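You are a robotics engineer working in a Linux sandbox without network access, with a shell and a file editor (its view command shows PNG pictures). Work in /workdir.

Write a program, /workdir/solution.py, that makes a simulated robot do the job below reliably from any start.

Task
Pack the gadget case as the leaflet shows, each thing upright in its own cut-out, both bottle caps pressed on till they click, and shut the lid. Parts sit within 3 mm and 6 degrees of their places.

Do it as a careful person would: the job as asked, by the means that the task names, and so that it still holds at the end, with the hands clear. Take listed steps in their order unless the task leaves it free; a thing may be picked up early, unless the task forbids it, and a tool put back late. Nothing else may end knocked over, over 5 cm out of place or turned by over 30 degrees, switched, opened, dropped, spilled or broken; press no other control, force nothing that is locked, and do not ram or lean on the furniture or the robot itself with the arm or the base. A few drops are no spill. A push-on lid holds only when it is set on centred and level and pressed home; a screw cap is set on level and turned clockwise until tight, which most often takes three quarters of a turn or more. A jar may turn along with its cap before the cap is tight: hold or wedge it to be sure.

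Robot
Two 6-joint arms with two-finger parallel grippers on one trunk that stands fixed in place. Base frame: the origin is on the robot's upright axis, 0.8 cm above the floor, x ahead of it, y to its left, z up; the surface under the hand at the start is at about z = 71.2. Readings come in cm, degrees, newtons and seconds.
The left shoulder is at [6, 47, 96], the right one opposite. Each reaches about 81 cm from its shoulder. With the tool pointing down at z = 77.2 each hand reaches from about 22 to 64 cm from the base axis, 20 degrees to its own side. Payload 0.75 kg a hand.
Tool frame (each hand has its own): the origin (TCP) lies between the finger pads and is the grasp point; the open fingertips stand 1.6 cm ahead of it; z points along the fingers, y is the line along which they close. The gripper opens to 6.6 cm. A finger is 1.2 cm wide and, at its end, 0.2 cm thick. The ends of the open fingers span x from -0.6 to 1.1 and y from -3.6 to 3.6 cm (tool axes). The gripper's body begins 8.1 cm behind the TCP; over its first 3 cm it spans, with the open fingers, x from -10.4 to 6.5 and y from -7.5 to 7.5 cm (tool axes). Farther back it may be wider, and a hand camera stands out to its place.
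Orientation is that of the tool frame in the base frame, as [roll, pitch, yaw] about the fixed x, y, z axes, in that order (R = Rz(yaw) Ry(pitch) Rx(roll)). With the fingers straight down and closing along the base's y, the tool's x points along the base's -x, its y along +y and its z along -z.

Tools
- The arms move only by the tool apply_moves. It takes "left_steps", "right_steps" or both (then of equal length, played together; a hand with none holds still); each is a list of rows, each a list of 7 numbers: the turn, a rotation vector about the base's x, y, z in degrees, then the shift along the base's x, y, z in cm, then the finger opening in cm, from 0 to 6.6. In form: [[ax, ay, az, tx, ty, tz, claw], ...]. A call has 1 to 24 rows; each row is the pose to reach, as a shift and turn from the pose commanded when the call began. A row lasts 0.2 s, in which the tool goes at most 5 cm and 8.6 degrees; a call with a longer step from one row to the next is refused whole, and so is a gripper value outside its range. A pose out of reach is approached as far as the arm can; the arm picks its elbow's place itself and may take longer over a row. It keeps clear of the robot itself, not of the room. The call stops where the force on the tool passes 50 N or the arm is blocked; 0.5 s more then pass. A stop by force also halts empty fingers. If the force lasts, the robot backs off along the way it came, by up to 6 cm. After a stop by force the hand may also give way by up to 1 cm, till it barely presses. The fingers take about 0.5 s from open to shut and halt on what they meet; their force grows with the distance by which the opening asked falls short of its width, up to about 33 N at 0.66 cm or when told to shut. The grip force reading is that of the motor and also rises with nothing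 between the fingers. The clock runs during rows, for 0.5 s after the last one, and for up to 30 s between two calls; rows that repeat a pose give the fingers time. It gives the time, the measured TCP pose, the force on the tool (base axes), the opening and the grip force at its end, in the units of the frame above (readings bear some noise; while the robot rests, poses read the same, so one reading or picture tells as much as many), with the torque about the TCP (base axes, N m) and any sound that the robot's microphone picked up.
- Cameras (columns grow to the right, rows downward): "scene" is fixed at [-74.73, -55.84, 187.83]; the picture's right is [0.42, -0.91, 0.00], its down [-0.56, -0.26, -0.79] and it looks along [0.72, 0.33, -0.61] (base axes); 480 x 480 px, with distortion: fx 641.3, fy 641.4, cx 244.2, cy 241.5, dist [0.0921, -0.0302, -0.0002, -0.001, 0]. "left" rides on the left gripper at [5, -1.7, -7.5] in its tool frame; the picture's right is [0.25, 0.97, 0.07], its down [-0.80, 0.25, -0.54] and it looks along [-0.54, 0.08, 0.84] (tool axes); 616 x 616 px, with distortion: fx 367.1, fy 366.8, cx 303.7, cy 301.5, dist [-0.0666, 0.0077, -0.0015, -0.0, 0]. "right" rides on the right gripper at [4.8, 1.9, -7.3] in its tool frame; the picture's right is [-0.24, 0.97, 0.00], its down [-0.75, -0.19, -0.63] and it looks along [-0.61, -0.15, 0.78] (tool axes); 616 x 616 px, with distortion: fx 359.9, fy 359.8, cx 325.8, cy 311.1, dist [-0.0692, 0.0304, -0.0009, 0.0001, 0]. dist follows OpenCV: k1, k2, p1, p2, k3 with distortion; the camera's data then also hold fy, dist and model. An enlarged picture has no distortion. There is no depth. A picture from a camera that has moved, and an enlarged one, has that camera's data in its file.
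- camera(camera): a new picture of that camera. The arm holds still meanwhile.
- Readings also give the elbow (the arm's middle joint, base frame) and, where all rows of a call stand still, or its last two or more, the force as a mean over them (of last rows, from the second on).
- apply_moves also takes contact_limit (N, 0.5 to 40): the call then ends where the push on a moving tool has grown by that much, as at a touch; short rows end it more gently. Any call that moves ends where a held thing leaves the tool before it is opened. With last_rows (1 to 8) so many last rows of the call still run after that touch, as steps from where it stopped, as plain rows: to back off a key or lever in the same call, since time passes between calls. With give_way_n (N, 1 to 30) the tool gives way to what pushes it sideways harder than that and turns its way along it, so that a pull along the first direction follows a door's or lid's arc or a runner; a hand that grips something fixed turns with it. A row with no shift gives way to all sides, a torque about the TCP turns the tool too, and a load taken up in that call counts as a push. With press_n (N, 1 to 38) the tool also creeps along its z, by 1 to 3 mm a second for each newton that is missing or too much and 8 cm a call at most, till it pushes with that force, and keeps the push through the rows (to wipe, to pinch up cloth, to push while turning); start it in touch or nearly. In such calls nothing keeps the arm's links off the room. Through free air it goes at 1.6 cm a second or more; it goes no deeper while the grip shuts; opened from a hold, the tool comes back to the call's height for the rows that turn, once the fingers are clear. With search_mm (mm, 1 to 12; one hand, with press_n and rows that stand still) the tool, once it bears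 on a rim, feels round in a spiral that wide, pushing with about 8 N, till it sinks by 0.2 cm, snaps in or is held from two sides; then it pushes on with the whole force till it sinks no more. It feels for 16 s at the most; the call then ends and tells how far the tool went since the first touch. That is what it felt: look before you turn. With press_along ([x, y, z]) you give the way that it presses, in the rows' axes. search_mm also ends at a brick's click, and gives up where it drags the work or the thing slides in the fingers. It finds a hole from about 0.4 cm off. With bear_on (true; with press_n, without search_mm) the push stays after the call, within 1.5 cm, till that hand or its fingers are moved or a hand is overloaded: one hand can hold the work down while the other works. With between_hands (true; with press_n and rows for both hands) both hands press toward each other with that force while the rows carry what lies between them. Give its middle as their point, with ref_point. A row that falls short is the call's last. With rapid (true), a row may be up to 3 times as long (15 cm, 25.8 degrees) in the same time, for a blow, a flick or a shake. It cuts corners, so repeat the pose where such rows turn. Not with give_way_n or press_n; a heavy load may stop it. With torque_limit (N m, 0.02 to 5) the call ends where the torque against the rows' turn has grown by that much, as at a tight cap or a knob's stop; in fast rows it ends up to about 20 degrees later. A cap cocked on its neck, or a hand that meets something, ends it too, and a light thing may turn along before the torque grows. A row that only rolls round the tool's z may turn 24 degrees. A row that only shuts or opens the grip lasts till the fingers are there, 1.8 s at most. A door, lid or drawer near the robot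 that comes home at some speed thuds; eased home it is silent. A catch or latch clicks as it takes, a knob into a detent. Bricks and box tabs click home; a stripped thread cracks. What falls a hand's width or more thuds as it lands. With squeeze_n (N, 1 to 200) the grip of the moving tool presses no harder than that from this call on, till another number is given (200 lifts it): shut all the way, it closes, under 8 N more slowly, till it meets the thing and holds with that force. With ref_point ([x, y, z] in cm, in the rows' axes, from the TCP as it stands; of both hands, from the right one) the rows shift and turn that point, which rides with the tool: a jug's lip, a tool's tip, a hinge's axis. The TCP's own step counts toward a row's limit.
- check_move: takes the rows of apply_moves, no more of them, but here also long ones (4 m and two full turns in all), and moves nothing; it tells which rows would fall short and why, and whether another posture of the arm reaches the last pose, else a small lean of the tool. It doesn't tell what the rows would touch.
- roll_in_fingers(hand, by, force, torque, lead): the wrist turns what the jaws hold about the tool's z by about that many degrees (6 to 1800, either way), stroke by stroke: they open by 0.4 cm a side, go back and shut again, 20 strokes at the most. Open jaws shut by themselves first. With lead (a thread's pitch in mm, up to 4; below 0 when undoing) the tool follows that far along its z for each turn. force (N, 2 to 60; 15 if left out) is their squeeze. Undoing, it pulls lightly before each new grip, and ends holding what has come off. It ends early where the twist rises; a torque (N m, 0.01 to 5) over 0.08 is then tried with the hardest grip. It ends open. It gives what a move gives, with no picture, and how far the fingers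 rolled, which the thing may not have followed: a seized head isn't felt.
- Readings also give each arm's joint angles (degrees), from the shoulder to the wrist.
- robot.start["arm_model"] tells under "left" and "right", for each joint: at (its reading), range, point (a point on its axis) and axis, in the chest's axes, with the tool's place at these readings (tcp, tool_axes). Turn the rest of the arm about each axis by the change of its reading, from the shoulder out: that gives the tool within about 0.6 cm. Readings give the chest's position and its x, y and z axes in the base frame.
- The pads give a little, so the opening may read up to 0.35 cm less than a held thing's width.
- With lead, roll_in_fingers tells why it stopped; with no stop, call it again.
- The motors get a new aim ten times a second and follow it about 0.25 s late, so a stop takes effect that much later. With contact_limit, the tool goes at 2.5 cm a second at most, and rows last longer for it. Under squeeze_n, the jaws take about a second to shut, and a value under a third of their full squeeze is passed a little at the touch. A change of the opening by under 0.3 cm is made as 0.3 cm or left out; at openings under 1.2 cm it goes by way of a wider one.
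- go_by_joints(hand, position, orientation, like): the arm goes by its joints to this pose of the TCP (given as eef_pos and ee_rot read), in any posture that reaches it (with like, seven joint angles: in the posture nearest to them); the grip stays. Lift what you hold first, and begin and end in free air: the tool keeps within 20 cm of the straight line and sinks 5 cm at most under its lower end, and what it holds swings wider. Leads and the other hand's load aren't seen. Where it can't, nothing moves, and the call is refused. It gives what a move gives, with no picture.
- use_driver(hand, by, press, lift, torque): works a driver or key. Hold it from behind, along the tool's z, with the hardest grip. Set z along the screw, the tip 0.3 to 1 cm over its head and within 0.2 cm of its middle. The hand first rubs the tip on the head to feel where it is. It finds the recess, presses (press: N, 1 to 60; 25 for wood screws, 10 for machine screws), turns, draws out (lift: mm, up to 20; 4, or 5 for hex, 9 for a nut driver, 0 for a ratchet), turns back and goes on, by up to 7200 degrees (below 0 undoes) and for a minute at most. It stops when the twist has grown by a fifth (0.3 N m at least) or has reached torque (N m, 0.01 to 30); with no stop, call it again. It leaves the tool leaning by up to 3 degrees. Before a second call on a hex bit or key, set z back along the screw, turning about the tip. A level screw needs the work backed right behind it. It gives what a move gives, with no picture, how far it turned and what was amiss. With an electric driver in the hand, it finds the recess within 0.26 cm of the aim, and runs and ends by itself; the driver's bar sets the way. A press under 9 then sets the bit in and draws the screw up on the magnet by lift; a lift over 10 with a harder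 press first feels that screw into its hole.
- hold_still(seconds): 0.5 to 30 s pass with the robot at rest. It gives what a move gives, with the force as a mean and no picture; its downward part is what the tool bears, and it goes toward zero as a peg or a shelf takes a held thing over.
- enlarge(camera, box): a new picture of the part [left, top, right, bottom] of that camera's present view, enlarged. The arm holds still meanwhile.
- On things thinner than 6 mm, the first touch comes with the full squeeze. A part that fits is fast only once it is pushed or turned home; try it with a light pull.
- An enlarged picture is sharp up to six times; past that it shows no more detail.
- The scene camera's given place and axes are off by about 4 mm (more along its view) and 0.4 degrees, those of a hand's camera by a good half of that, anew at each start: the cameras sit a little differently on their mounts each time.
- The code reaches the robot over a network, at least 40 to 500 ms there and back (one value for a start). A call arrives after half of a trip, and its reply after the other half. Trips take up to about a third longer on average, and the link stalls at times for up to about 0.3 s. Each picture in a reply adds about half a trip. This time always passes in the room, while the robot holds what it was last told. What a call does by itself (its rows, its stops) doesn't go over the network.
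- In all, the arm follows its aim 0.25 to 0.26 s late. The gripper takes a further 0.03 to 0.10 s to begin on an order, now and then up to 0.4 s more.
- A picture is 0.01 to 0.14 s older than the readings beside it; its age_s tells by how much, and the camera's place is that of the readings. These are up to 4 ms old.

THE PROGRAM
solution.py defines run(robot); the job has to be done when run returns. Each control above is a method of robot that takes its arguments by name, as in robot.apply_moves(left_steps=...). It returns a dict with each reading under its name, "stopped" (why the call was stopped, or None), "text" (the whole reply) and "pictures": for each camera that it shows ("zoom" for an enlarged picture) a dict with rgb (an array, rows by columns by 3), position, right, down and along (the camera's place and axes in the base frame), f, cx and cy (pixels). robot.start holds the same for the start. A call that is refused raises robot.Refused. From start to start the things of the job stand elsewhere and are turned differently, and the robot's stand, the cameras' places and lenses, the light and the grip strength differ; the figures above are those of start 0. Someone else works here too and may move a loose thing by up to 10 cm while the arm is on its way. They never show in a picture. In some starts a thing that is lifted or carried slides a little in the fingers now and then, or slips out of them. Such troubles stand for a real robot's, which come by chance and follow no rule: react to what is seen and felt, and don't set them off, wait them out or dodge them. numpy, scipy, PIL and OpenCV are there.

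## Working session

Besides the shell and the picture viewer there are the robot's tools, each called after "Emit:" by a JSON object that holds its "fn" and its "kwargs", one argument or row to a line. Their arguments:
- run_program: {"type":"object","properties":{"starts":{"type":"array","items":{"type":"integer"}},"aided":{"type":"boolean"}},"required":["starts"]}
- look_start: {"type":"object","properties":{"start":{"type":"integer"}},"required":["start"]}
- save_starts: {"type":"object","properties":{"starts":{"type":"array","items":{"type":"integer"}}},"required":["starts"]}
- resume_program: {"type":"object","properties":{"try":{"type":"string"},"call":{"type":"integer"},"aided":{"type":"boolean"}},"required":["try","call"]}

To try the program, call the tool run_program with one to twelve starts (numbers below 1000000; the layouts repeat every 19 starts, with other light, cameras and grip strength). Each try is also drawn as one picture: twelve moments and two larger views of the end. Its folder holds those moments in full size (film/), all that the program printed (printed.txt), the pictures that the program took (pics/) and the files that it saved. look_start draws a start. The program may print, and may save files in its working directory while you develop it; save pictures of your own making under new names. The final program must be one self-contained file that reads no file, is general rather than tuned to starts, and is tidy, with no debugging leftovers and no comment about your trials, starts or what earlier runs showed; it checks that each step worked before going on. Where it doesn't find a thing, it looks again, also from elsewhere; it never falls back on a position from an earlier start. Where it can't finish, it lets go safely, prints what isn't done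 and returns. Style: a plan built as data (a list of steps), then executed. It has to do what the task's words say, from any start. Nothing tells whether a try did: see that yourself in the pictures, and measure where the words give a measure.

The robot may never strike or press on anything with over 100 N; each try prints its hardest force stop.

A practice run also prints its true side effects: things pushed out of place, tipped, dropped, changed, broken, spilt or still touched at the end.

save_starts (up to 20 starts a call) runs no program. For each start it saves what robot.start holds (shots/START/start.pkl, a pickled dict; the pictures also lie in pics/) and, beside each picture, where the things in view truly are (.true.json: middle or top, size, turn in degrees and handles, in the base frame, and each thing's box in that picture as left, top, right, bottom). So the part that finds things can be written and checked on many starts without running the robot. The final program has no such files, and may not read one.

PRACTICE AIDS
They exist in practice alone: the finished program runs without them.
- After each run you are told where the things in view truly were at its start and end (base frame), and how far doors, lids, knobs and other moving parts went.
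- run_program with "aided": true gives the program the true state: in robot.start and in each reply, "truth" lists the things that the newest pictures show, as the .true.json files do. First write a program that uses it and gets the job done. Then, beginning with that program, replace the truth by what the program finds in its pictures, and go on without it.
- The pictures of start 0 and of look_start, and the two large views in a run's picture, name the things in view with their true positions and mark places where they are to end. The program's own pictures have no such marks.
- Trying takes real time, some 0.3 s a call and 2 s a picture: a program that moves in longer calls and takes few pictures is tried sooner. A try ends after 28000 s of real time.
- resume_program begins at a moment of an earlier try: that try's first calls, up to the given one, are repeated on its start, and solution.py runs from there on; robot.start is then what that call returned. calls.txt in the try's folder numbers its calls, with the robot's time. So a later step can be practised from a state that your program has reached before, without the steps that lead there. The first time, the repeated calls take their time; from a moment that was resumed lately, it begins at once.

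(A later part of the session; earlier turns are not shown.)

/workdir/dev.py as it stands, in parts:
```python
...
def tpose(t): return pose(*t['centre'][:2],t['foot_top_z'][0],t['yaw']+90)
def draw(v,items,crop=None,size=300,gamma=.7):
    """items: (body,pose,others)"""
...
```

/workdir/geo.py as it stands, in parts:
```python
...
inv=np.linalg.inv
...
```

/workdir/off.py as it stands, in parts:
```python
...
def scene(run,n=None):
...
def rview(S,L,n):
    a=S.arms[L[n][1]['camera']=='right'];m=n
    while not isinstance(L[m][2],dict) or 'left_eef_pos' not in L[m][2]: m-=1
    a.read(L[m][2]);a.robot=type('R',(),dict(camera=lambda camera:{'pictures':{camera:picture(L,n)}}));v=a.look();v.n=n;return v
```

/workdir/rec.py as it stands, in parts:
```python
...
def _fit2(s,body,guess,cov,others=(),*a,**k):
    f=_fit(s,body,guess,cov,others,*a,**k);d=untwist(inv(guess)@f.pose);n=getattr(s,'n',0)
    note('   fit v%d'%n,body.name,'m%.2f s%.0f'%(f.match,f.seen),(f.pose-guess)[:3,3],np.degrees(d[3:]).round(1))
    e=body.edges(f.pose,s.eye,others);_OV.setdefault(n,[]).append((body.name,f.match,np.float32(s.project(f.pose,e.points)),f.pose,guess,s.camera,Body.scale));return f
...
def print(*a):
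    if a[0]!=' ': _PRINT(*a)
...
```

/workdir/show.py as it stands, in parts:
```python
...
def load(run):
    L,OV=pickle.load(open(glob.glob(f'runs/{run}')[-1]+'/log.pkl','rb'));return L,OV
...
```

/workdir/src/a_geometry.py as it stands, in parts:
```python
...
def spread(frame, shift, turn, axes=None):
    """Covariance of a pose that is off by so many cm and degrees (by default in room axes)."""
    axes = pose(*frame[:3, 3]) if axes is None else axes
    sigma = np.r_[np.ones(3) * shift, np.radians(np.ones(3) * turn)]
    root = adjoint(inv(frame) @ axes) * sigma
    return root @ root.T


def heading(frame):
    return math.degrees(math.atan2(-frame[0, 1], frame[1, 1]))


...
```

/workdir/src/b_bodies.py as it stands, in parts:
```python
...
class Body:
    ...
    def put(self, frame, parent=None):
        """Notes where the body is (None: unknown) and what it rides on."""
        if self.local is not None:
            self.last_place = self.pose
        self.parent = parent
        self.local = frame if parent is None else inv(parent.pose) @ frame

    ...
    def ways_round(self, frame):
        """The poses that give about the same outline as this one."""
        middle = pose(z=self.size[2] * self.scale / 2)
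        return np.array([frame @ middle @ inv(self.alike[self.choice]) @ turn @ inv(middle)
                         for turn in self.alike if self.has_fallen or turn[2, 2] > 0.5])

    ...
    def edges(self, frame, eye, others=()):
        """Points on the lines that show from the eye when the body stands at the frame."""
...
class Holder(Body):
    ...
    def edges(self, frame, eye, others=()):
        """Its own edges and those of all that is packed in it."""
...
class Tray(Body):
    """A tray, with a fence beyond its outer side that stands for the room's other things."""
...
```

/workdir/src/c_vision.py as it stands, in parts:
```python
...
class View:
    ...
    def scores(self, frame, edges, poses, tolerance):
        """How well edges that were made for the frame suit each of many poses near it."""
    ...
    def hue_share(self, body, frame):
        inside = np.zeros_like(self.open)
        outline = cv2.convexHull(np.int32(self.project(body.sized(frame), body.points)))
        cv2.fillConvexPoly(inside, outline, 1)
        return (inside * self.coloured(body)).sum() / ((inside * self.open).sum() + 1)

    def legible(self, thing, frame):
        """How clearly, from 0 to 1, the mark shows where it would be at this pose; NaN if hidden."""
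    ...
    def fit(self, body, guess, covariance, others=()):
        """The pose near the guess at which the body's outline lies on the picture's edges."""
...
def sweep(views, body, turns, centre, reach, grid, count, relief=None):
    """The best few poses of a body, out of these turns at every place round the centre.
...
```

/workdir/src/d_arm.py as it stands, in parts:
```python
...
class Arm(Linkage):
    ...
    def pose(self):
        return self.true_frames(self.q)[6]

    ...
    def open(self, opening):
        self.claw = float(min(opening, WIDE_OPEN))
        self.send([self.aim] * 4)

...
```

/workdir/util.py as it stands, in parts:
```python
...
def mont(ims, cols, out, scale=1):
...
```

```bash
cd /workdir && rm -f tmp/*.png; grep -n 'STEP' runs/025_start34/notes.txt | head -2; python - <<'E'
import pickle
L,_=pickle.load(open('/workdir/runs/025_start34/log.pkl','rb'))
print([n for n in range(100) if L[n][0]=='camera'])
seen={}
for n in range(100):
    for t in L[n][2].get('truth') or []: seen.setdefault(t['name'],t)
for k,t in seen.items(): print(k,t['centre'],t['yaw'],t['size'])
E
cat src/c_vision.py
```

```text
515:[60] STEP pack
936:[140] STEP pack
[7, 10, 13, 15, 17, 19, 22, 25, 27, 29, 31, 35, 38, 41, 43, 45, 47, 50, 54, 56, 58, 60, 64, 66, 68, 71, 74, 77, 80, 83, 86, 91, 93, 95, 98]
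gadget case [47.8, 0.9, 74.2] -95.0 [26.1, 18.7, 4.9]
foam insert [49.5, -32.3, 74.1] 85.0 [25.2, 9.6, 3.9]
mini battery bank [35.0, -20.0, 73.3] 88.0 [4.1, 8.2, 2.3]
folding charger [36.7, 20.7, 73.4] -77.0 [3.5, 5.6, 2.5]
fast charger [46.6, 37.5, 73.4] 97.0 [2.7, 4.1, 2.5]
travel mouse [59.0, 38.1, 73.5] 6.0 [5.1, 8.2, 2.7]
cologne bottle [37.7, -29.7, 75.3] 138.0 [2.9, 2.9, 6.3]
lip balm [38.5, -36.4, 75.4] 111.0 [1.8, 1.8, 6.4]
travel adaptor [36.1, 42.1, 74.7] 37.0 [3.1, 3.1, 5.1]
mini flashlight [58.8, 28.6, 75.5] 115.0 [2.6, 2.6, 6.6]
body mist bottle [48.3, 29.1, 75.2] 1.0 [3.5, 2.1, 6.0]
earbud case [55.2, 19.3, 73.3] 13.0 [4.3, 5.6, 2.3]
card reader [32.0, -25.9, 73.1] 127.0 [2.1, 5.5, 1.9]
cable reel [38.2, 29.9, 73.2] 24.0 [4.3, 4.3, 2.2]
mint tin [44.1, 21.5, 73.1] 4.0 [2.9, 4.9, 1.9]
cologne cap [28.7, -41.1, 73.0] 168.0 [2.1, 2.1, 1.7]
# ---------------------------------------------------------------- seeing

# pose: the fit. information, pull: the picture's own cost round that pose, d'Id - 2 pull'd.
# match: how much of the outline in view lies on edges. seen: how much outline is in view.
Fit = namedtuple("Fit", "pose covariance information pull match seen")
OPPONENT = np.float32([[1 / 3, 1 / 3, 1 / 3], [0.6, -0.6, 0], [0.35, 0.35, -0.7]])
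DOTS = 30


@cache
def stamp_of(mark):
    """A picture of a mark, with DOTS pixels to the cm."""
    ink = cv2.putText(np.zeros((140, 460), np.uint8), mark.text, (20, 105), cv2.FONT_HERSHEY_DUPLEX, 4, 255, 13)
    if mark.text == ".":
        ink = cv2.circle(0 * ink, (70, 70), 60, 255, -1)
    x, y, width, height = cv2.boundingRect(ink)
    stamp = cv2.resize(np.float32(ink[y:y + height, x:x + width]) * mark.ink,
                       (round(mark.width * DOTS), round(mark.height * DOTS)), interpolation=cv2.INTER_AREA)
    return cv2.GaussianBlur(np.pad(stamp, 5), (0, 0), 1)


def lookup(image, pixels):
    grid = pixels.astype(np.float32).reshape(len(pixels), -1, 2)
    values = cv2.remap(image, grid, None, cv2.INTER_LINEAR, borderMode=cv2.BORDER_REPLICATE)
    return values.reshape(pixels.shape[:-1] + image.shape[2:])


def told_pose(picture):
    """The camera's pose that came with a picture."""
    camera = pose(*picture["position"])
    camera[:3, :3] = Rotation.from_matrix(np.c_[picture["right"], picture["down"], picture["along"]]).as_matrix()
    return camera


class View:
    """A picture, freed of its distortion, with the camera's pose."""

    def __init__(self, picture, camera):
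        self.camera, self.told = camera, told_pose(picture)
        self.lens = np.array([[picture["f"], 0, picture["cx"]],
                              [0, picture.get("fy", picture["f"]), picture["cy"]], [0, 0, 1.]])
        height, width = picture["rgb"].shape[:2]
        grid = cv2.initUndistortRectifyMap(self.lens, np.array(picture.get("dist", [0.] * 5)),
                                           None, self.lens, (width, height), cv2.CV_32FC1)
        self.rgb = cv2.remap(np.uint8(picture["rgb"]), *grid, cv2.INTER_CUBIC,
                             borderMode=cv2.BORDER_REPLICATE)
        self.tones = cv2.transform(np.float32(self.rgb), OPPONENT)
        self.open = np.pad(np.ones((height - 8, width - 8), np.float32), 4)
        self.maps = {}
        self.arm = self.q = None

    @property
    def eye(self):
        return self.camera[:3, 3]

    def sway(self, frame):
        """The covariance that the arm's own errors give to a pose seen in this view."""
        return spread(frame, 0.06, 0.2, self.arm.true_frames(self.q)[5])

    def project(self, frame, points):
        rays = moved(inv(self.camera) @ frame, points)
        return rays[..., :2] / np.maximum(rays[..., 2:], 0.3) * np.diag(self.lens)[:2] + self.lens[:2, 2]

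    def cover(self, frame, solids, margin):
        """Leaves out the part of the picture that these solids fill."""
        self.maps.clear()
        for solid in solids:
            hull = cv2.convexHull(self.project(frame, solid.points).astype(np.int32))
            cv2.fillConvexPoly(self.open, hull, 0)
            cv2.polylines(self.open, [hull], True, 0, 2 * margin)

    def pixels_per_cm(self, frame, points):
        return self.lens[0, 0] / np.median(norm(moved(frame, points) - self.eye, axis=1))

    def normals(self, frame, edges):
        """Where the edges lie in the picture, and their outward normals there."""
        pixels = self.project(frame, edges.points)
        ahead = self.project(frame, edges.points + 0.01 * edges.directions) - pixels
        ahead /= norm(ahead, axis=1, keepdims=True) + 1e-9
        return pixels, np.c_[-ahead[:, 1], ahead[:, 0]]

    def evidence(self, step):
        """Shrunk maps of how likely an edge is: 16 ways of getting lighter, 8 of changing."""
        if step not in self.maps:
            tones, free = (cv2.resize(image, None, fx=1 / step, fy=1 / step,
                                      interpolation=cv2.INTER_AREA)
                           for image in (self.tones, self.open))
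            gx, gy = (cv2.Scharr(tones, -1, k, 1 - k, scale=1 / 32) for k in (1, 0))
            xx, xy, yy = ((a * b) @ np.ones(3, np.float32) for a, b in ((gx, gx), (gx, gy), (gy, gy)))
            total = np.sqrt(xx + yy)
            ridge = np.maximum(total - 0.9 * cv2.GaussianBlur(total, (0, 0), 1.2), 0) ** 2
            free = np.float32(free > 0.99)
            strength = free * ridge / (ridge + 1)
            maps = np.empty((24,) + free.shape, np.float32)
            for k in range(8):
                c, s = math.cos(k * math.pi / 8), math.sin(k * math.pi / 8)
                aligned = (c * c * xx + 2 * c * s * xy + s * s * yy) / (xx + yy + 1e-3)
                edge = strength * np.clip(4 * aligned - 2.85, 0, 1)
                lighter = c * gx[..., 0] + s * gy[..., 0] > 0
                maps[k] = cv2.GaussianBlur(edge * lighter, (0, 0), 1.1)
                maps[k + 16] = cv2.GaussianBlur(edge, (0, 0), 1.1)
                maps[k + 8] = maps[k + 16] - maps[k]
            self.maps[step] = np.int8((np.minimum(170 * maps, 100) - 20) * free)
        return self.maps[step]

    def scores(self, frame, edges, poses, tolerance):
        """How well edges that were made for the frame suit each of many poses near it."""
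        if len(edges.points) < 5:
            return np.zeros(len(poses))
        wanted = tolerance * self.pixels_per_cm(frame, edges.points) / 1.4
        step = min((1, 1.5, 2, 3, 4, 6, 8, 12), key=lambda s: abs(math.log(s / wanted)))
        maps = self.evidence(step)
        normal = self.normals(frame, edges)[1]
        way = np.round(np.arctan2(normal[:, 1], normal[:, 0]) * 8 / math.pi).astype(np.int32)
        layer = np.where(edges.side == 0, 16 + way % 8, (way + 8 * (edges.side < 0)) % 16)
        shrink = np.array([[1, 0, 0.5], [0, 1, 0.5], [0, 0, step]])
        cameras = np.float32(shrink @ self.lens @ inv(self.camera)[:3] @ poses)
        points = np.float32(np.c_[edges.points, np.ones(len(layer))].T)
        u, v, w = (cameras[:, k] @ points for k in range(3))
        w = 1 / np.maximum(w, 0.1)
        height, width = maps.shape[1:]
        row, column = (np.int32(np.clip(a * w, 0, n - 1)) for a, n in ((v, height), (u, width)))
        values = maps.take((np.int32(layer) * height + row) * width + column)
        return values @ np.float32(edges.weight / edges.weight.sum() / 100)

    def coloured(self, body):
        """A mask of what may be the body by its hue, be it paler or deeper."""
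        if body.colour is None:
            return self.open
        own, hues = (t[..., 1:] / (t[..., :1] + 15) for t in (OPPONENT @ body.colour, self.tones))
        depth = np.clip(hues @ own / (own @ own), 0.35, 1.7)
        return self.open * (norm(hues - depth[..., None] * own, axis=2) < 0.13)

    def hue_share(self, body, frame):
        inside = np.zeros_like(self.open)
        outline = cv2.convexHull(np.int32(self.project(body.sized(frame), body.points)))
        cv2.fillConvexPoly(inside, outline, 1)
        return (inside * self.coloured(body)).sum() / ((inside * self.open).sum() + 1)

    def legible(self, thing, frame):
        """How clearly, from 0 to 1, the mark shows where it would be at this pose; NaN if hidden."""
        mark, stamp, frame = thing.mark, stamp_of(thing.mark), thing.sized(frame)
        place, eye = pose(mark.x, 0, thing.size[2]), moved(inv(frame), self.eye)
        if mark.z:
            place = pose(z=mark.z, yaw=math.degrees(math.atan2(eye[1], eye[0]))) @ pose(thing.size[0] / 2, pitch=90)
        x, y = np.meshgrid(*((n / 2 + 3.5 - np.arange(n + 8)) / DOTS for n in stamp.shape), indexing="ij")
        pixels, eye = self.project(frame @ place, np.dstack([x, y, 0 * x])), moved(inv(place), eye)
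        if lookup(self.open, pixels).mean() < 0.7 or eye[2] < 0.2 * norm(eye):
            return math.nan
        patch, stamp = (image - cv2.GaussianBlur(image, (0, 0), 3)
                        for image in (lookup(self.tones, pixels)[..., 0], stamp))
        return max(0., cv2.matchTemplate(patch, stamp, cv2.TM_CCOEFF_NORMED).max()) ** 2

    def offsets(self, pixels, normal, side, grain, reach):
        """The way along each normal to the likeliest edge, and how clear that edge is."""
        steps = np.arange(-reach - 1.5, reach + 1.6, 0.5)
        across = pixels[:, None] + grain * steps[:, None] * normal[:, None]
        lengthwise = grain * np.c_[normal[:, 1], -normal[:, 0]][:, None]
        tones = cv2.GaussianBlur(self.tones, (0, 0), 0.65 * grain)
        profiles = [lookup(tones, across + k * lengthwise) for k in (-2.4, -1.2, 0, 1.2, 2.4)]
        slope = 2 * np.gradient(np.mean(profiles, 0), axis=1)
        change, askew = norm(slope, axis=2), norm(profiles[0] - profiles[-1], axis=2) / 2
        peak = ((change > np.roll(change, 1, 1)) & (change >= np.roll(change, -1, 1))
                & (abs(steps) <= reach) & (slope[..., 0] * side[:, None] >= 0))
        appeal = peak * change ** 0.7 * np.exp(-1.4 * (steps / reach) ** 2)
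        best = appeal.argmax(1).clip(1, len(steps) - 2)
        a, b, c = (change[np.arange(len(best)), best + k] for k in (-1, 0, 1))
        between = np.clip(0.25 * (a - c) / np.minimum(a - 2 * b + c, -1e-6), -0.25, 0.25)
        clear = peak.any(1) * b ** 3 / (b ** 3 + 16 + askew[np.arange(len(best)), best] ** 3)
        return grain * (steps[best] + between), clear

    def fit(self, body, guess, covariance, others=()):
        """The pose near the guess at which the body's outline lies on the picture's edges."""
        frame = hunt([self], body, guess, covariance, others)
        prior = inv(covariance + 1e-12 * np.eye(6))
        for reach in (4, 2.5):
            edges = body.edges(frame, self.eye, others)
            if len(edges.points):
                shown = lookup(self.open, self.project(frame, edges.points)) > 0.99
                edges = Edges(*(column[shown] for column in edges))
            seen = edges.weight.sum() * body.spacing
            if seen < 1.5:
                return Fit(guess, covariance, np.zeros((6, 6)), np.zeros(6), 0., 0.)
            grain = max(1., 0.045 * self.pixels_per_cm(frame, edges.points))
            for _ in range(3):
                pixels, normal = self.normals(frame, edges)
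                offset, clear = self.offsets(pixels, normal, edges.side, grain, reach)
                rate = np.array([((self.project(frame @ nudge, edges.points) - pixels) * normal).sum(1)
                                 for nudge in twist(1e-4 * np.eye(6))]) / 1e-4
                trust = edges.weight * clear / (1 + (2 * offset / (grain * reach)) ** 2) ** 2
                trust /= (0.7 * grain) ** 2 * (1 + trust.sum() / 60)
                information, pull = rate * trust @ rate.T, rate * trust @ offset
                change = np.linalg.solve(information + prior, pull - prior @ untwist(inv(guess) @ frame))
                frame = frame @ twist(change)
        hits = clear * np.exp(-0.5 * ((offset - change @ rate) / grain) ** 2)
        return Fit(frame, inv(information + prior), information, pull - information @ change,
                   np.average(hits, weights=edges.weight), seen)


def hunt(views, body, frame, covariance, others):
    """A rough pose: the best of random ones, drawn ever closer together."""
    random = np.random.default_rng(0)
    root = np.linalg.cholesky(covariance + 1e-12 * np.eye(6))
    outlines = {view: body.edges(frame, view.eye, others) for view in views}
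    points = np.concatenate([edges.points for edges in outlines.values()])
    if len(points) < 5:
        return frame
    draws = random.normal(size=(3000, 6)) * 1.2
    tolerance = min(0.6, 0.5 * np.std([moved(t, points) - points for t in twist(draws[:20] @ root.T)]) + 0.05)
    for _ in range(3 + int(tolerance / 0.09)):
        poses = frame @ twist(draws @ root.T)
        score = sum(view.scores(frame, edges, poses, tolerance) for view, edges in outlines.items())
        best = draws[np.argsort(0.003 * (draws ** 2).sum(1) - score)[:40]]
        jitter = random.multivariate_normal(np.zeros(6), 0.5 * np.cov(best.T), 500)
        draws = np.r_[best, best[random.integers(0, 20, 500)] + jitter]
        tolerance = max(0.75 * tolerance, min(tolerance, 0.12))
    return frame @ twist(root @ best[0])


def sweep(views, body, turns, centre, reach, grid, count, relief=None):
    """The best few poses of a body, out of these turns at every place round the centre.

    The body stands as high as the centre, or rests on the relief."""
    tiles = math.ceil(reach / (16 * grid))
    side = 2 * reach / tiles
    cells = np.array(list(product(np.arange(grid - side, side, 2 * grid) / 2, repeat=2)))
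    may_show, found = {view: cv2.dilate(view.coloured(body), np.ones((7, 7))) for view in views}, []
    for corner, turn in product(product((np.arange(tiles) + 0.5) * side - reach, repeat=2), turns):
        places = centre + np.pad(cells + corner, ((0, 0), (0, 1))) + turn[:3, 3]
        if relief:
            places[:, 2] = relief.resting_heights(turn, places)
        middle = pose(*turn[:3, 2] * body.size[2] / 2)
        hues = sum(lookup(mask, view.project(middle, places)) for view, mask in may_show.items())
        places = places[hues > 0.5 * len(views)]
        if len(places):
            poses = np.tile(turn, (len(places), 1, 1))
            poses[:, :3, 3] = places
            frame = poses.mean(0)
            score = sum(view.scores(frame, body.edges(frame, view.eye), poses, grid) for view in views)
            found.append((score.max(), poses[score.argmax()]))
    best = []
    for score, frame in sorted(found, key=lambda entry: -entry[0]):
        if score > 0.05 and len(best) < count and all(norm((frame - other)[:3, 3]) > 4 * grid for other in best):
            best.append(frame)
    return best


def locate(views, body, guess, covariance, others):
    """The pose near the guess that suits several views best, and each view's own fit there."""
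    frame, prior = hunt(views, body, guess, covariance, others), inv(covariance)
    frame = hunt(views, body, frame, 0.25 * covariance, others)
    for _ in range(2):
        normal, slope, fits = prior, -prior @ untwist(inv(guess) @ frame), []
        for view in views:
            fit = view.fit(body, frame, view.sway(frame) + 0.01 * covariance, others)
            soften = inv(np.eye(6) + fit.information @ view.sway(frame))
            normal = normal + soften @ fit.information
            slope = slope + soften @ (fit.pull + fit.information @ untwist(inv(frame) @ fit.pose))
            fits.append((view, fit))
        frame = frame @ twist(np.linalg.solve(normal, slope))
    return frame, fits
```

```bash
cd /workdir && rm -f tmp/*.png; python show.py 025_34 27 29 31 56 58 60 s=400 c=3; cat off.py; cat t9.py; grep 'folding' runs/025_start34/notes.txt | head -40 | cut -c1-80
```

```text
"""offline scene from a recorded run: scene(run,n) at checkpoint n; rview(S,L,n) a recorded view"""
from show import *
def scene(run,n=None):
    run=run.replace('_','_start');L,OV=load(run);ST=pickle.load(open(f'runs/{run}/states.pkl','rb'));n=max(k for k in ST if n is None or k<=n)
    Body_scale,v,A,trays,angle,B=pickle.loads(ST[n][1])
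    while 'left_eef_pos' not in L[n][2]: n-=1
    start={**L[n][2],'pictures':{c:{**p,'rgb':cv2.imdecode(p['png'],1)} for c,p in L[0][2]['pictures'].items()}}
    S=Scene(type('R',(),dict(start=start)));Body.scale=Body_scale;S.trays=[Tray(*t) for t in trays];S.lid.angle=angle;S.calibration.values=v[:62]
    for a,x in zip(S.arms,A): a.mount,a.errors,a.aim,a.claw=x
    S.case.put(B['case'][0]);S.lid.put(B['lid'][0],S.case)
    for k,t in S.things.items():
        if k in B:
            t.put(B[k][0]);t.has_clicked=B[k][2]
            if B[k][1]: t.parent,t.local=t.seat.holder,t.seat.local
    return S,L
def rview(S,L,n):
    a=S.arms[L[n][1]['camera']=='right'];m=n
    while not isinstance(L[m][2],dict) or 'left_eef_pos' not in L[m][2]: m-=1
    a.read(L[m][2]);a.robot=type('R',(),dict(camera=lambda camera:{'pictures':{camera:picture(L,n)}}));v=a.look();v.n=n;return v
from dev import *
import sys,time
for run in RUNS[int(sys.argv[1])::2]:
    D=cached(run);S=Scene.__new__(Scene);S.things=make_things();S.case=make_case(S.things);S.lid=Lid();S.insert=S.things['insert']=make_insert(S.things);S.case.put(D['case']);G=D['case']@inv(tpose(D['T']['case']))
    vs=list(D['SV']);S.view_from=lambda *a:vs.pop(0);t=time.time();F=[]
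    F=S.find_all([S.survey(Linkage(sd,None)) for sd in (1,-1)])
    msg=[];true=[];false=[]
    for n,b in S.things.items():
        if b.local is None: msg.append('MISSING '+n);continue
        if n in D['T']:
            d=inv(G@tpose(D['T'][n]))@b.pose;dy=min(abs((heading(d)-y+180)%360-180) for y in b.same)
            if norm(d[:2,3])>1.2 or dy>8: msg.append(f'WRONG {n} {d[:2,3]} {dy:.0f}')
    for m,b,f in F: (true if b.local is not None and norm((f[0][1].pose-b.pose)[:2,3])<1 else false).append((round(m,2),b.name+('' if S.has_room(b,f[0][1].pose) else '*')))
    true=[max(x for x in true if x[1]==n) for n in {x[1] for x in true}];false=sorted(x for x in false if '*' in x[1])[-1:]+sorted(x for x in false if '*' not in x[1])[-2:]
    print(run,'%.0fs'%(time.time()-t),msg,[(float(a),b) for a,b in sorted(true)[:2]],[(float(a),b) for a,b in sorted(false)[-3:]],flush=True)
    pickle.dump([(m,b.name,[(D['SV'].index(v),g) for v,g in f],b.local is not None and norm((f[0][1].pose-b.pose)[:2,3])<1,S.has_room(b,f[0][1].pose)) for m,b,f in F],open(f'cache/cand_{run}.pkl','wb'))
[60]    fit v27 folding charger m0.39 s25 [-0.32  0.07  0.  ] [-0.   0.1 -0.5]
[60]    fit v27 folding charger m0.52 s28 [ 0.26 -0.57 -0.03] [ 0. -0. -5.]
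[60]    fit v27 folding charger m0.52 s28 [ 0.01 -0.   -0.02] [ 0.  -0.  -0.2]
[60]    fit v29 folding charger m0.41 s27 [-0.27 -0.22  0.  ] [-0.  -0.1 -0.8]
[60]    fit v31 folding charger m0.40 s27 [ 0.23 -0.08  0.02] [ 0.   0.  -0.1]
[60]    fit v27 folding charger m0.37 s27 [-0.11  0.19  0.  ] [-0.  -0.  -5.3]
[60]    fit v29 folding charger m0.44 s27 [-0.18  0.01  0.01] [-0.  -0.  -4.3]
[60]    fit v27 folding charger m0.28 s27 [0.06 0.05 0.01] [ 0.  -0.  -0.4]
[60]    fit v29 folding charger m0.44 s27 [-0.   -0.    0.01] [-0.  -0.  -0.1]
[60]    fit v31 folding charger m0.60 s27 [ 0.52 -0.39  0.01] [ 0.1 -0.1  0.3]
[60]    fit v29 folding charger m0.42 s27 [-0.05 -0.06 -0.01] [-0.2 -0.   6.5]
[60]    fit v29 folding charger m0.44 s27 [-0.15  0.19  0.01] [ 0. -0.  4.]
[60]    fit v27 folding charger m0.44 s28 [ 0.3  -0.08  0.01] [0.  0.1 1.1]
[60]    fit v29 folding charger m0.44 s27 [-0.01 -0.    0.01] [ 0.  -0.   0.1]
[60]    fit v31 folding charger m0.24 s27 [-0.21 -0.15  0.  ] [ 0.  -0.  -0.4]
[60]    fit v31 folding charger m0.66 s28 [ 0.06  0.1  -0.01] [-0.1 -0.   1. ]
[60]    fit v27 folding charger m0.51 s27 [-0.27 -0.47  0.  ] [-0.  -0.1 -0.4]
[60]    fit v29 folding charger m0.47 s8 [-0.11 -0.03 -0.01] [-0.   0.  -0.1]
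[60]    fit v31 folding charger m0.66 s28 [ 0.   -0.01 -0.01] [-0.1 -0.   0. ]
[60]    fit v31 folding charger m0.61 s27 [ 0.01 -0.06 -0.01] [-0.  -0.  -3.7]
[60]    fit v27 folding charger m0.32 s27 [-0.3  -0.45 -0.03] [-0.  -0.  -0.7]
[60]    fit v29 folding charger m0.44 s27 [-0.52  0.41 -0.  ] [-0.1  0.  -0.5]
[60]    fit v31 folding charger m0.61 s27 [-0.   -0.   -0.01] [ 0. -0. -0.]
[60]    fit v31 folding charger m0.47 s28 [0.16 0.11 0.  ] [0.  0.  8.1]
[60]    fit v27 folding charger m0.21 s27 [-0.43  0.38 -0.01] [-0.  0.  1.]
[60]    fit v29 folding charger m0.26 s27 [-0.49  0.68 -0.04] [-0.1  0.1  0.8]
[60]    fit v31 folding charger m0.46 s28 [0.   0.02 0.  ] [0.  0.  0.2]
[60]    fit v56 folding charger m0.59 s27 [ 0.31  0.23 -0.02] [-0.2 -0.  -1.4]
[60]    fit v56 folding charger m0.60 s27 [ 0.01 -0.01 -0.02] [-0.2 -0.   0.1]
[60]    fit v58 folding charger m0.44 s25 [-0.16 -0.01 -0.01] [0.  0.  0.5]
[60]    fit v60 folding charger m0.45 s16 [ 0.41 -0.47 -0.04] [ 0.1  0.  -0.6]
[60]    fit v58 folding charger m0.59 s27 [ 0.03  0.1  -0.01] [ 0.1  0.  -0.3]
[60]    fit v56 folding charger m0.54 s14 [-0.02 -0.36  0.  ] [ 0.1 -0.  -1.1]
[60]    fit v58 folding charger m0.59 s27 [-0.    0.01 -0.01] [ 0.1  0.  -0. ]
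[60]    fit v60 folding charger m0.32 s9 [-0.01 -0.15 -0.01] [ 0.   0.  -0.2]
[60]    fit v58 folding charger m0.58 s26 [-0.09  0.02 -0.02] [-0.  -0.  -0.9]
[60]    fit v56 folding charger m0.58 s27 [-0.3   0.54 -0.04] [-0.3 -0.  -0.3]
[60]    fit v58 folding charger m0.58 s26 [-0.    0.   -0.02] [-0. -0.  0.]
[60]    fit v60 folding charger m0.46 s16 [ 0.14  0.04 -0.  ] [-0.  0. -1.]
[60] SEARCH folding charger
```

View /workdir/tmp/a.png

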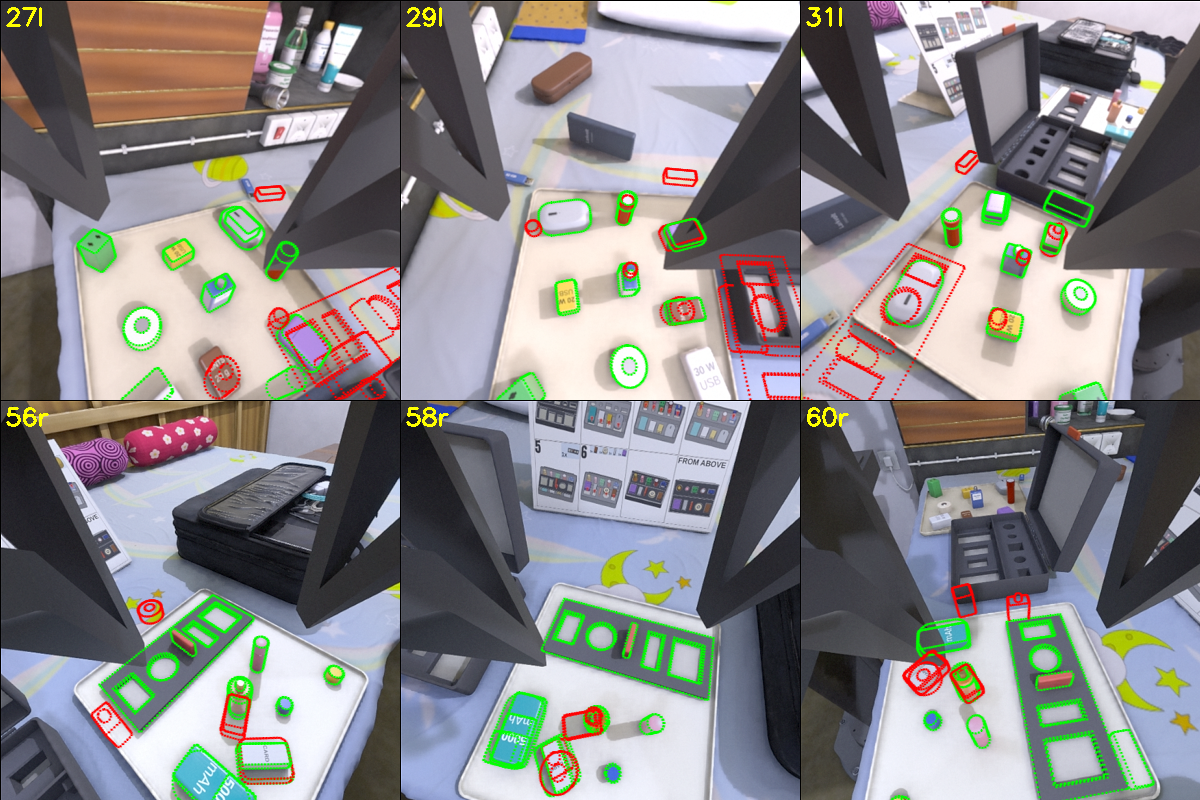

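```bash
cd /workdir && grep -E 'TROUBLE|STEP|LID|REPLY|PICK|PUT|PRESS|SEARCH|EXAM' runs/025_start34/notes.txt | cut -c1-150 | awk -F'[][]' '$2<=140 && $2>55'; cat dev.py | head -8; cat > t34.py <<'E'
from off import *
S,L=scene('025_34',60);t=S.things['folding charger'];t.put(None)
T={x['name']:x for n in (29,66,68,64) for x in L[n][2]['truth']}
G=S.case.pose@inv(tpose(T['gadget case']));P=G@tpose(T['folding charger']);print(P[:3,3],heading(P),S.bed+Tray.FLOOR)
ims=[]
for n in (27,29,31,64,66,68):
    v=rview(S,L,n);f=v.fit(t,P,spread(P,(.3,.3,.05),(.3,.3,3)))
    sc=v.scores(f.pose,t.edges(f.pose,v.eye),f.pose[None],.35)
    turns=[pose(yaw=y) for y in np.arange(0,180,90/7)]
    c=np.r_[S.trays[0].pose[:2,3],S.bed+Tray.FLOOR]
    g=sweep([v],t,turns,c,16,.35,3)
    print(n,'m%.2f s%.0f'%(f.match,f.seen),(f.pose-P)[:3,3].round(2),'hue %.2f'%v.hue_share(t,f.pose),'score',sc.round(2),np.round([v.legible(t,w) for w in t.ways_round(f.pose)],2),[(x[:2,3].round().tolist(),v.scores(x,t.edges(x,v.eye),x[None],.35).round(2).item()) for x in g])
    ims.append(draw(v,[(t,f.pose,())],2.5,300))
mont(ims,3,'tmp/a.png')
E
rm -f tmp/*.png; python t34.py
```

```text
[60] STEP pack
[60] SEARCH folding charger
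[68] EXAMINE folding charger [55.94 37.7  77.01]
[78] EXAMINED False [0.65 0.64 0.7  0.66]
[78] EXAMINE folding charger [61.83 20.53 74.48]
[87] EXAMINED False [0.57 0.64 0.72 0.7 ]
[95] EXAMINE folding charger [ 54.3  -35.9   72.42]
[105] EXAMINED (array([ 56.98, -36.22,  73.87]), 120, 82, False) [0.79 0.72 0.95 0.94]
[105] PICK battery bank right [ 35.23 -19.73  72.42] w 4.09 tool z [ 0.26 -0.01 -0.97] x [-0.97  0.02 -0.26]
[111] PUT battery bank case [-4.8   1.2   1.58] -105 depth 0.0
[120] PICK battery bank left [43.24  2.78 73.67] w 4.09 tool z [-0. -0. -1.] x [-0.34 -0.94  0.  ]
[129] PUT battery bank case [-4.19  8.85  0.4 ] 0 depth 1.18
[140] STEP pack
[140] PICK fast charger left [46.41 37.92 72.46] w 4.09 tool z [-0.04  0.26 -0.97] x [ 0.13 -0.96 -0.26]
import glob
from util import *
import geo
for f in sorted(glob.glob('/workdir/src/[a-y]_*.py')): exec(compile(open(f).read(),f,'exec'))
np.set_printoptions(precision=3,suppress=True,linewidth=170)
TN={'mini battery bank':'battery bank','travel mouse':'mouse','cologne bottle':'cologne','travel adaptor':'adaptor','mini flashlight':'flashlight','body mist bottle':'mist bottle','cologne cap':'gold cap','mist cap':'blue cap','foam insert':'insert','gadget case':'case'}
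def tpose(t): return pose(*t['centre'][:2],t['foot_top_z'][0],t['yaw']+90)
def draw(v,items,crop=None,size=300,gamma=.7):
[36.581 20.963 72.728] 13.482175290000844 72.49847868019633
27 m0.87 s5 [-0.1   0.03 -0.  ] hue 1.00 score [0.11] [nan nan] [([44.0, 23.0], 0.44999998807907104), ([59.0, 40.0], 0.3400000035762787), ([61.0, 47.0], 0.28999999165534973)]
29 m0.82 s20 [-0.03  0.2  -0.01] hue 1.00 score [0.36] [0.34 0.01] [([47.0, 34.0], 0.41999998688697815), ([44.0, 23.0], 0.3799999952316284), ([59.0, 38.0], 0.3400000035762787)]
31 m0.00 s0 [0. 0. 0.] hue 0.00 score [0.] [nan nan] [([55.0, 20.0], 0.5699999928474426), ([48.0, 32.0], 0.41999998688697815), ([46.0, 40.0], 0.4300000071525574)]
64 m0.00 s0 [0. 0. 0.] hue 0.00 score [0.] [nan nan] [([59.0, 39.0], 0.3400000035762787), ([44.0, 23.0], 0.28999999165534973), ([59.0, 33.0], 0.27000001072883606)]
66 m0.77 s18 [-0.    0.21 -0.01] hue 1.00 score [0.32] [0.31 0.01] [([47.0, 34.0], 0.3499999940395355), ([44.0, 23.0], 0.3400000035762787), ([59.0, 40.0], 0.30000001192092896)]
68 m0.52 s13 [ 0.21  0.81 -0.03] hue 1.00 score [0.24] [nan nan] [([47.0, 33.0], 0.4099999964237213), ([59.0, 38.0], 0.36000001430511475), ([61.0, 46.0], 0.20000000298023224)]
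```

View /workdir/tmp/a.png

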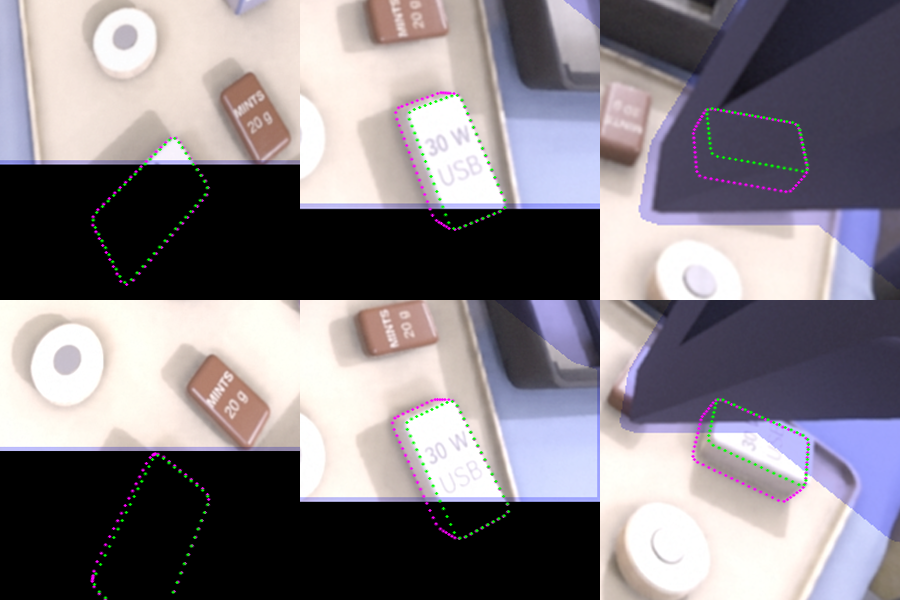

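```bash
cd /workdir && rm -f tmp/*.png; grep -h 'EXAMINED' runs/02[3-5]*/notes.txt | cut -c1-120; grep 'fingers m' runs/025_start37/notes.txt | cut -c1-90; python show.py 025_37 33-53 s=330 c=3; for r in runs/02[35]*; do echo -n "$r "; grep 'fingers m' $r/notes.txt | awk '{printf "%s ",$5}'; echo; done
```

```text
[227] EXAMINED (array([51.1 , 40.16, 74.67]), 89, 120, False) [1.54 1.16]
[79] EXAMINED (array([65.97, 17.27, 75.52]), 132, 114, False) [0.58 0.58 0.84 0.47 0.47 0.84 0.9  0.87]
[408] EXAMINED (array([53.81,  8.12, 80.26]), 178, 109, False) [1.37 1.39]
[508] EXAMINED (array([46.63, 23.28, 73.33]), 111, -65, False) [0.83 0.93]
[369] EXAMINED (array([53.25,  9.78, 77.52]), 0, -4, True) [1.35]
[78] EXAMINED False [0.65 0.64 0.7  0.66]
[87] EXAMINED False [0.57 0.64 0.72 0.7 ]
[105] EXAMINED (array([ 56.98, -36.22,  73.87]), 120, 82, False) [0.79 0.72 0.95 0.94]
[192] EXAMINED (array([44.69, -4.89, 73.13]), 22, 60, False) [1.6  0.99 1.38 1.37]
[249] EXAMINED False [0.72 0.7  0.57 0.64]
[259] EXAMINED (array([ 53.86, -37.2 ,  74.5 ]), 79, -107, False) [0.9  0.99 0.82 0.86]
[281] EXAMINED (array([ 54.25, -41.87,  71.97]), 65, 93, False) [1.04 0.88 1.1  1.04]
[429] EXAMINED (array([ 49.05, -30.89,  72.66]), 1, -4, False) [1.62]
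[423] EXAMINED (array([47.18,  5.94, 75.56]), 5, -15, False) [1.33]
[399] EXAMINED (array([38.78,  2.21, 75.87]), 10, 4, False) [1.44]
[425] EXAMINED (array([38.54,  2.2 , 75.88]), 12, 4, False) [2.86]
[451] EXAMINED (array([38.37,  2.37, 75.78]), 12, 3, False) [4.29]
[479] EXAMINED (array([37.97,  2.97, 76.03]), 7, 3, False) [5.49]
[536] EXAMINED (array([38.2 , 17.38, 76.27]), 18, 17, False) [1.39]
[8]    fit v8 fingers m0.92 s13 [-0.12  0.    0.21] [-0. -0.  0.]
[11]    fit v11 fingers m0.79 s13 [-0.12  0.01  0.22] [-0. -0.  0.]
[37]    fit v37 fingers m0.73 s13 [ 0.09 -0.11 -0.  ] [ 0. -0. -0.]
[40]    fit v40 fingers m0.72 s13 [ 0.09 -0.11  0.  ] [ 0. -0. -0.]
[43]    fit v43 fingers m0.84 s13 [ 0.1  -0.11 -0.05] [ 0. -0. -0.]
[46]    fit v46 fingers m0.54 s13 [ 0.08 -0.12  0.05] [ 0. -0. -0.]
[49]    fit v49 fingers m0.69 s13 [ 0.15 -0.06 -0.19] [ 0. -0. -0.]
[53]    fit v53 fingers m0.57 s13 [ 0.28  0.15 -0.73] [ 0. -0. -0.]
runs/023_start27 m0.96 m0.96 m0.94 m0.97 
runs/023_start28 m0.92 m0.83 m0.97 m0.96 
runs/023_start29 m0.94 m0.95 m0.95 m0.88 
runs/023_start30 m0.90 m0.82 m0.96 m0.94 
runs/023_start31 m0.97 m0.95 m0.94 m0.93 
runs/023_start33 m0.96 m0.95 m0.86 m0.92 
runs/025_start32 m0.94 m0.95 m0.93 m0.93 
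runs/025_start34 m0.93 m0.90 m0.84 m0.86 
runs/025_start35 m0.94 m0.67 m0.91 m0.86 m0.84 
runs/025_start36 m0.95 m0.87 m0.92 m0.92 
runs/025_start37 m0.92 m0.79 m0.73 m0.72 m0.84 m0.54 m0.69 m0.57 
runs/025_start38 m0.97 m0.93 m0.74 m0.83 m0.79 
runs/025_start39 m0.96 m0.91 m0.91 m0.93 
runs/025_start40 m0.94 m0.90 m0.94 m0.94 
```

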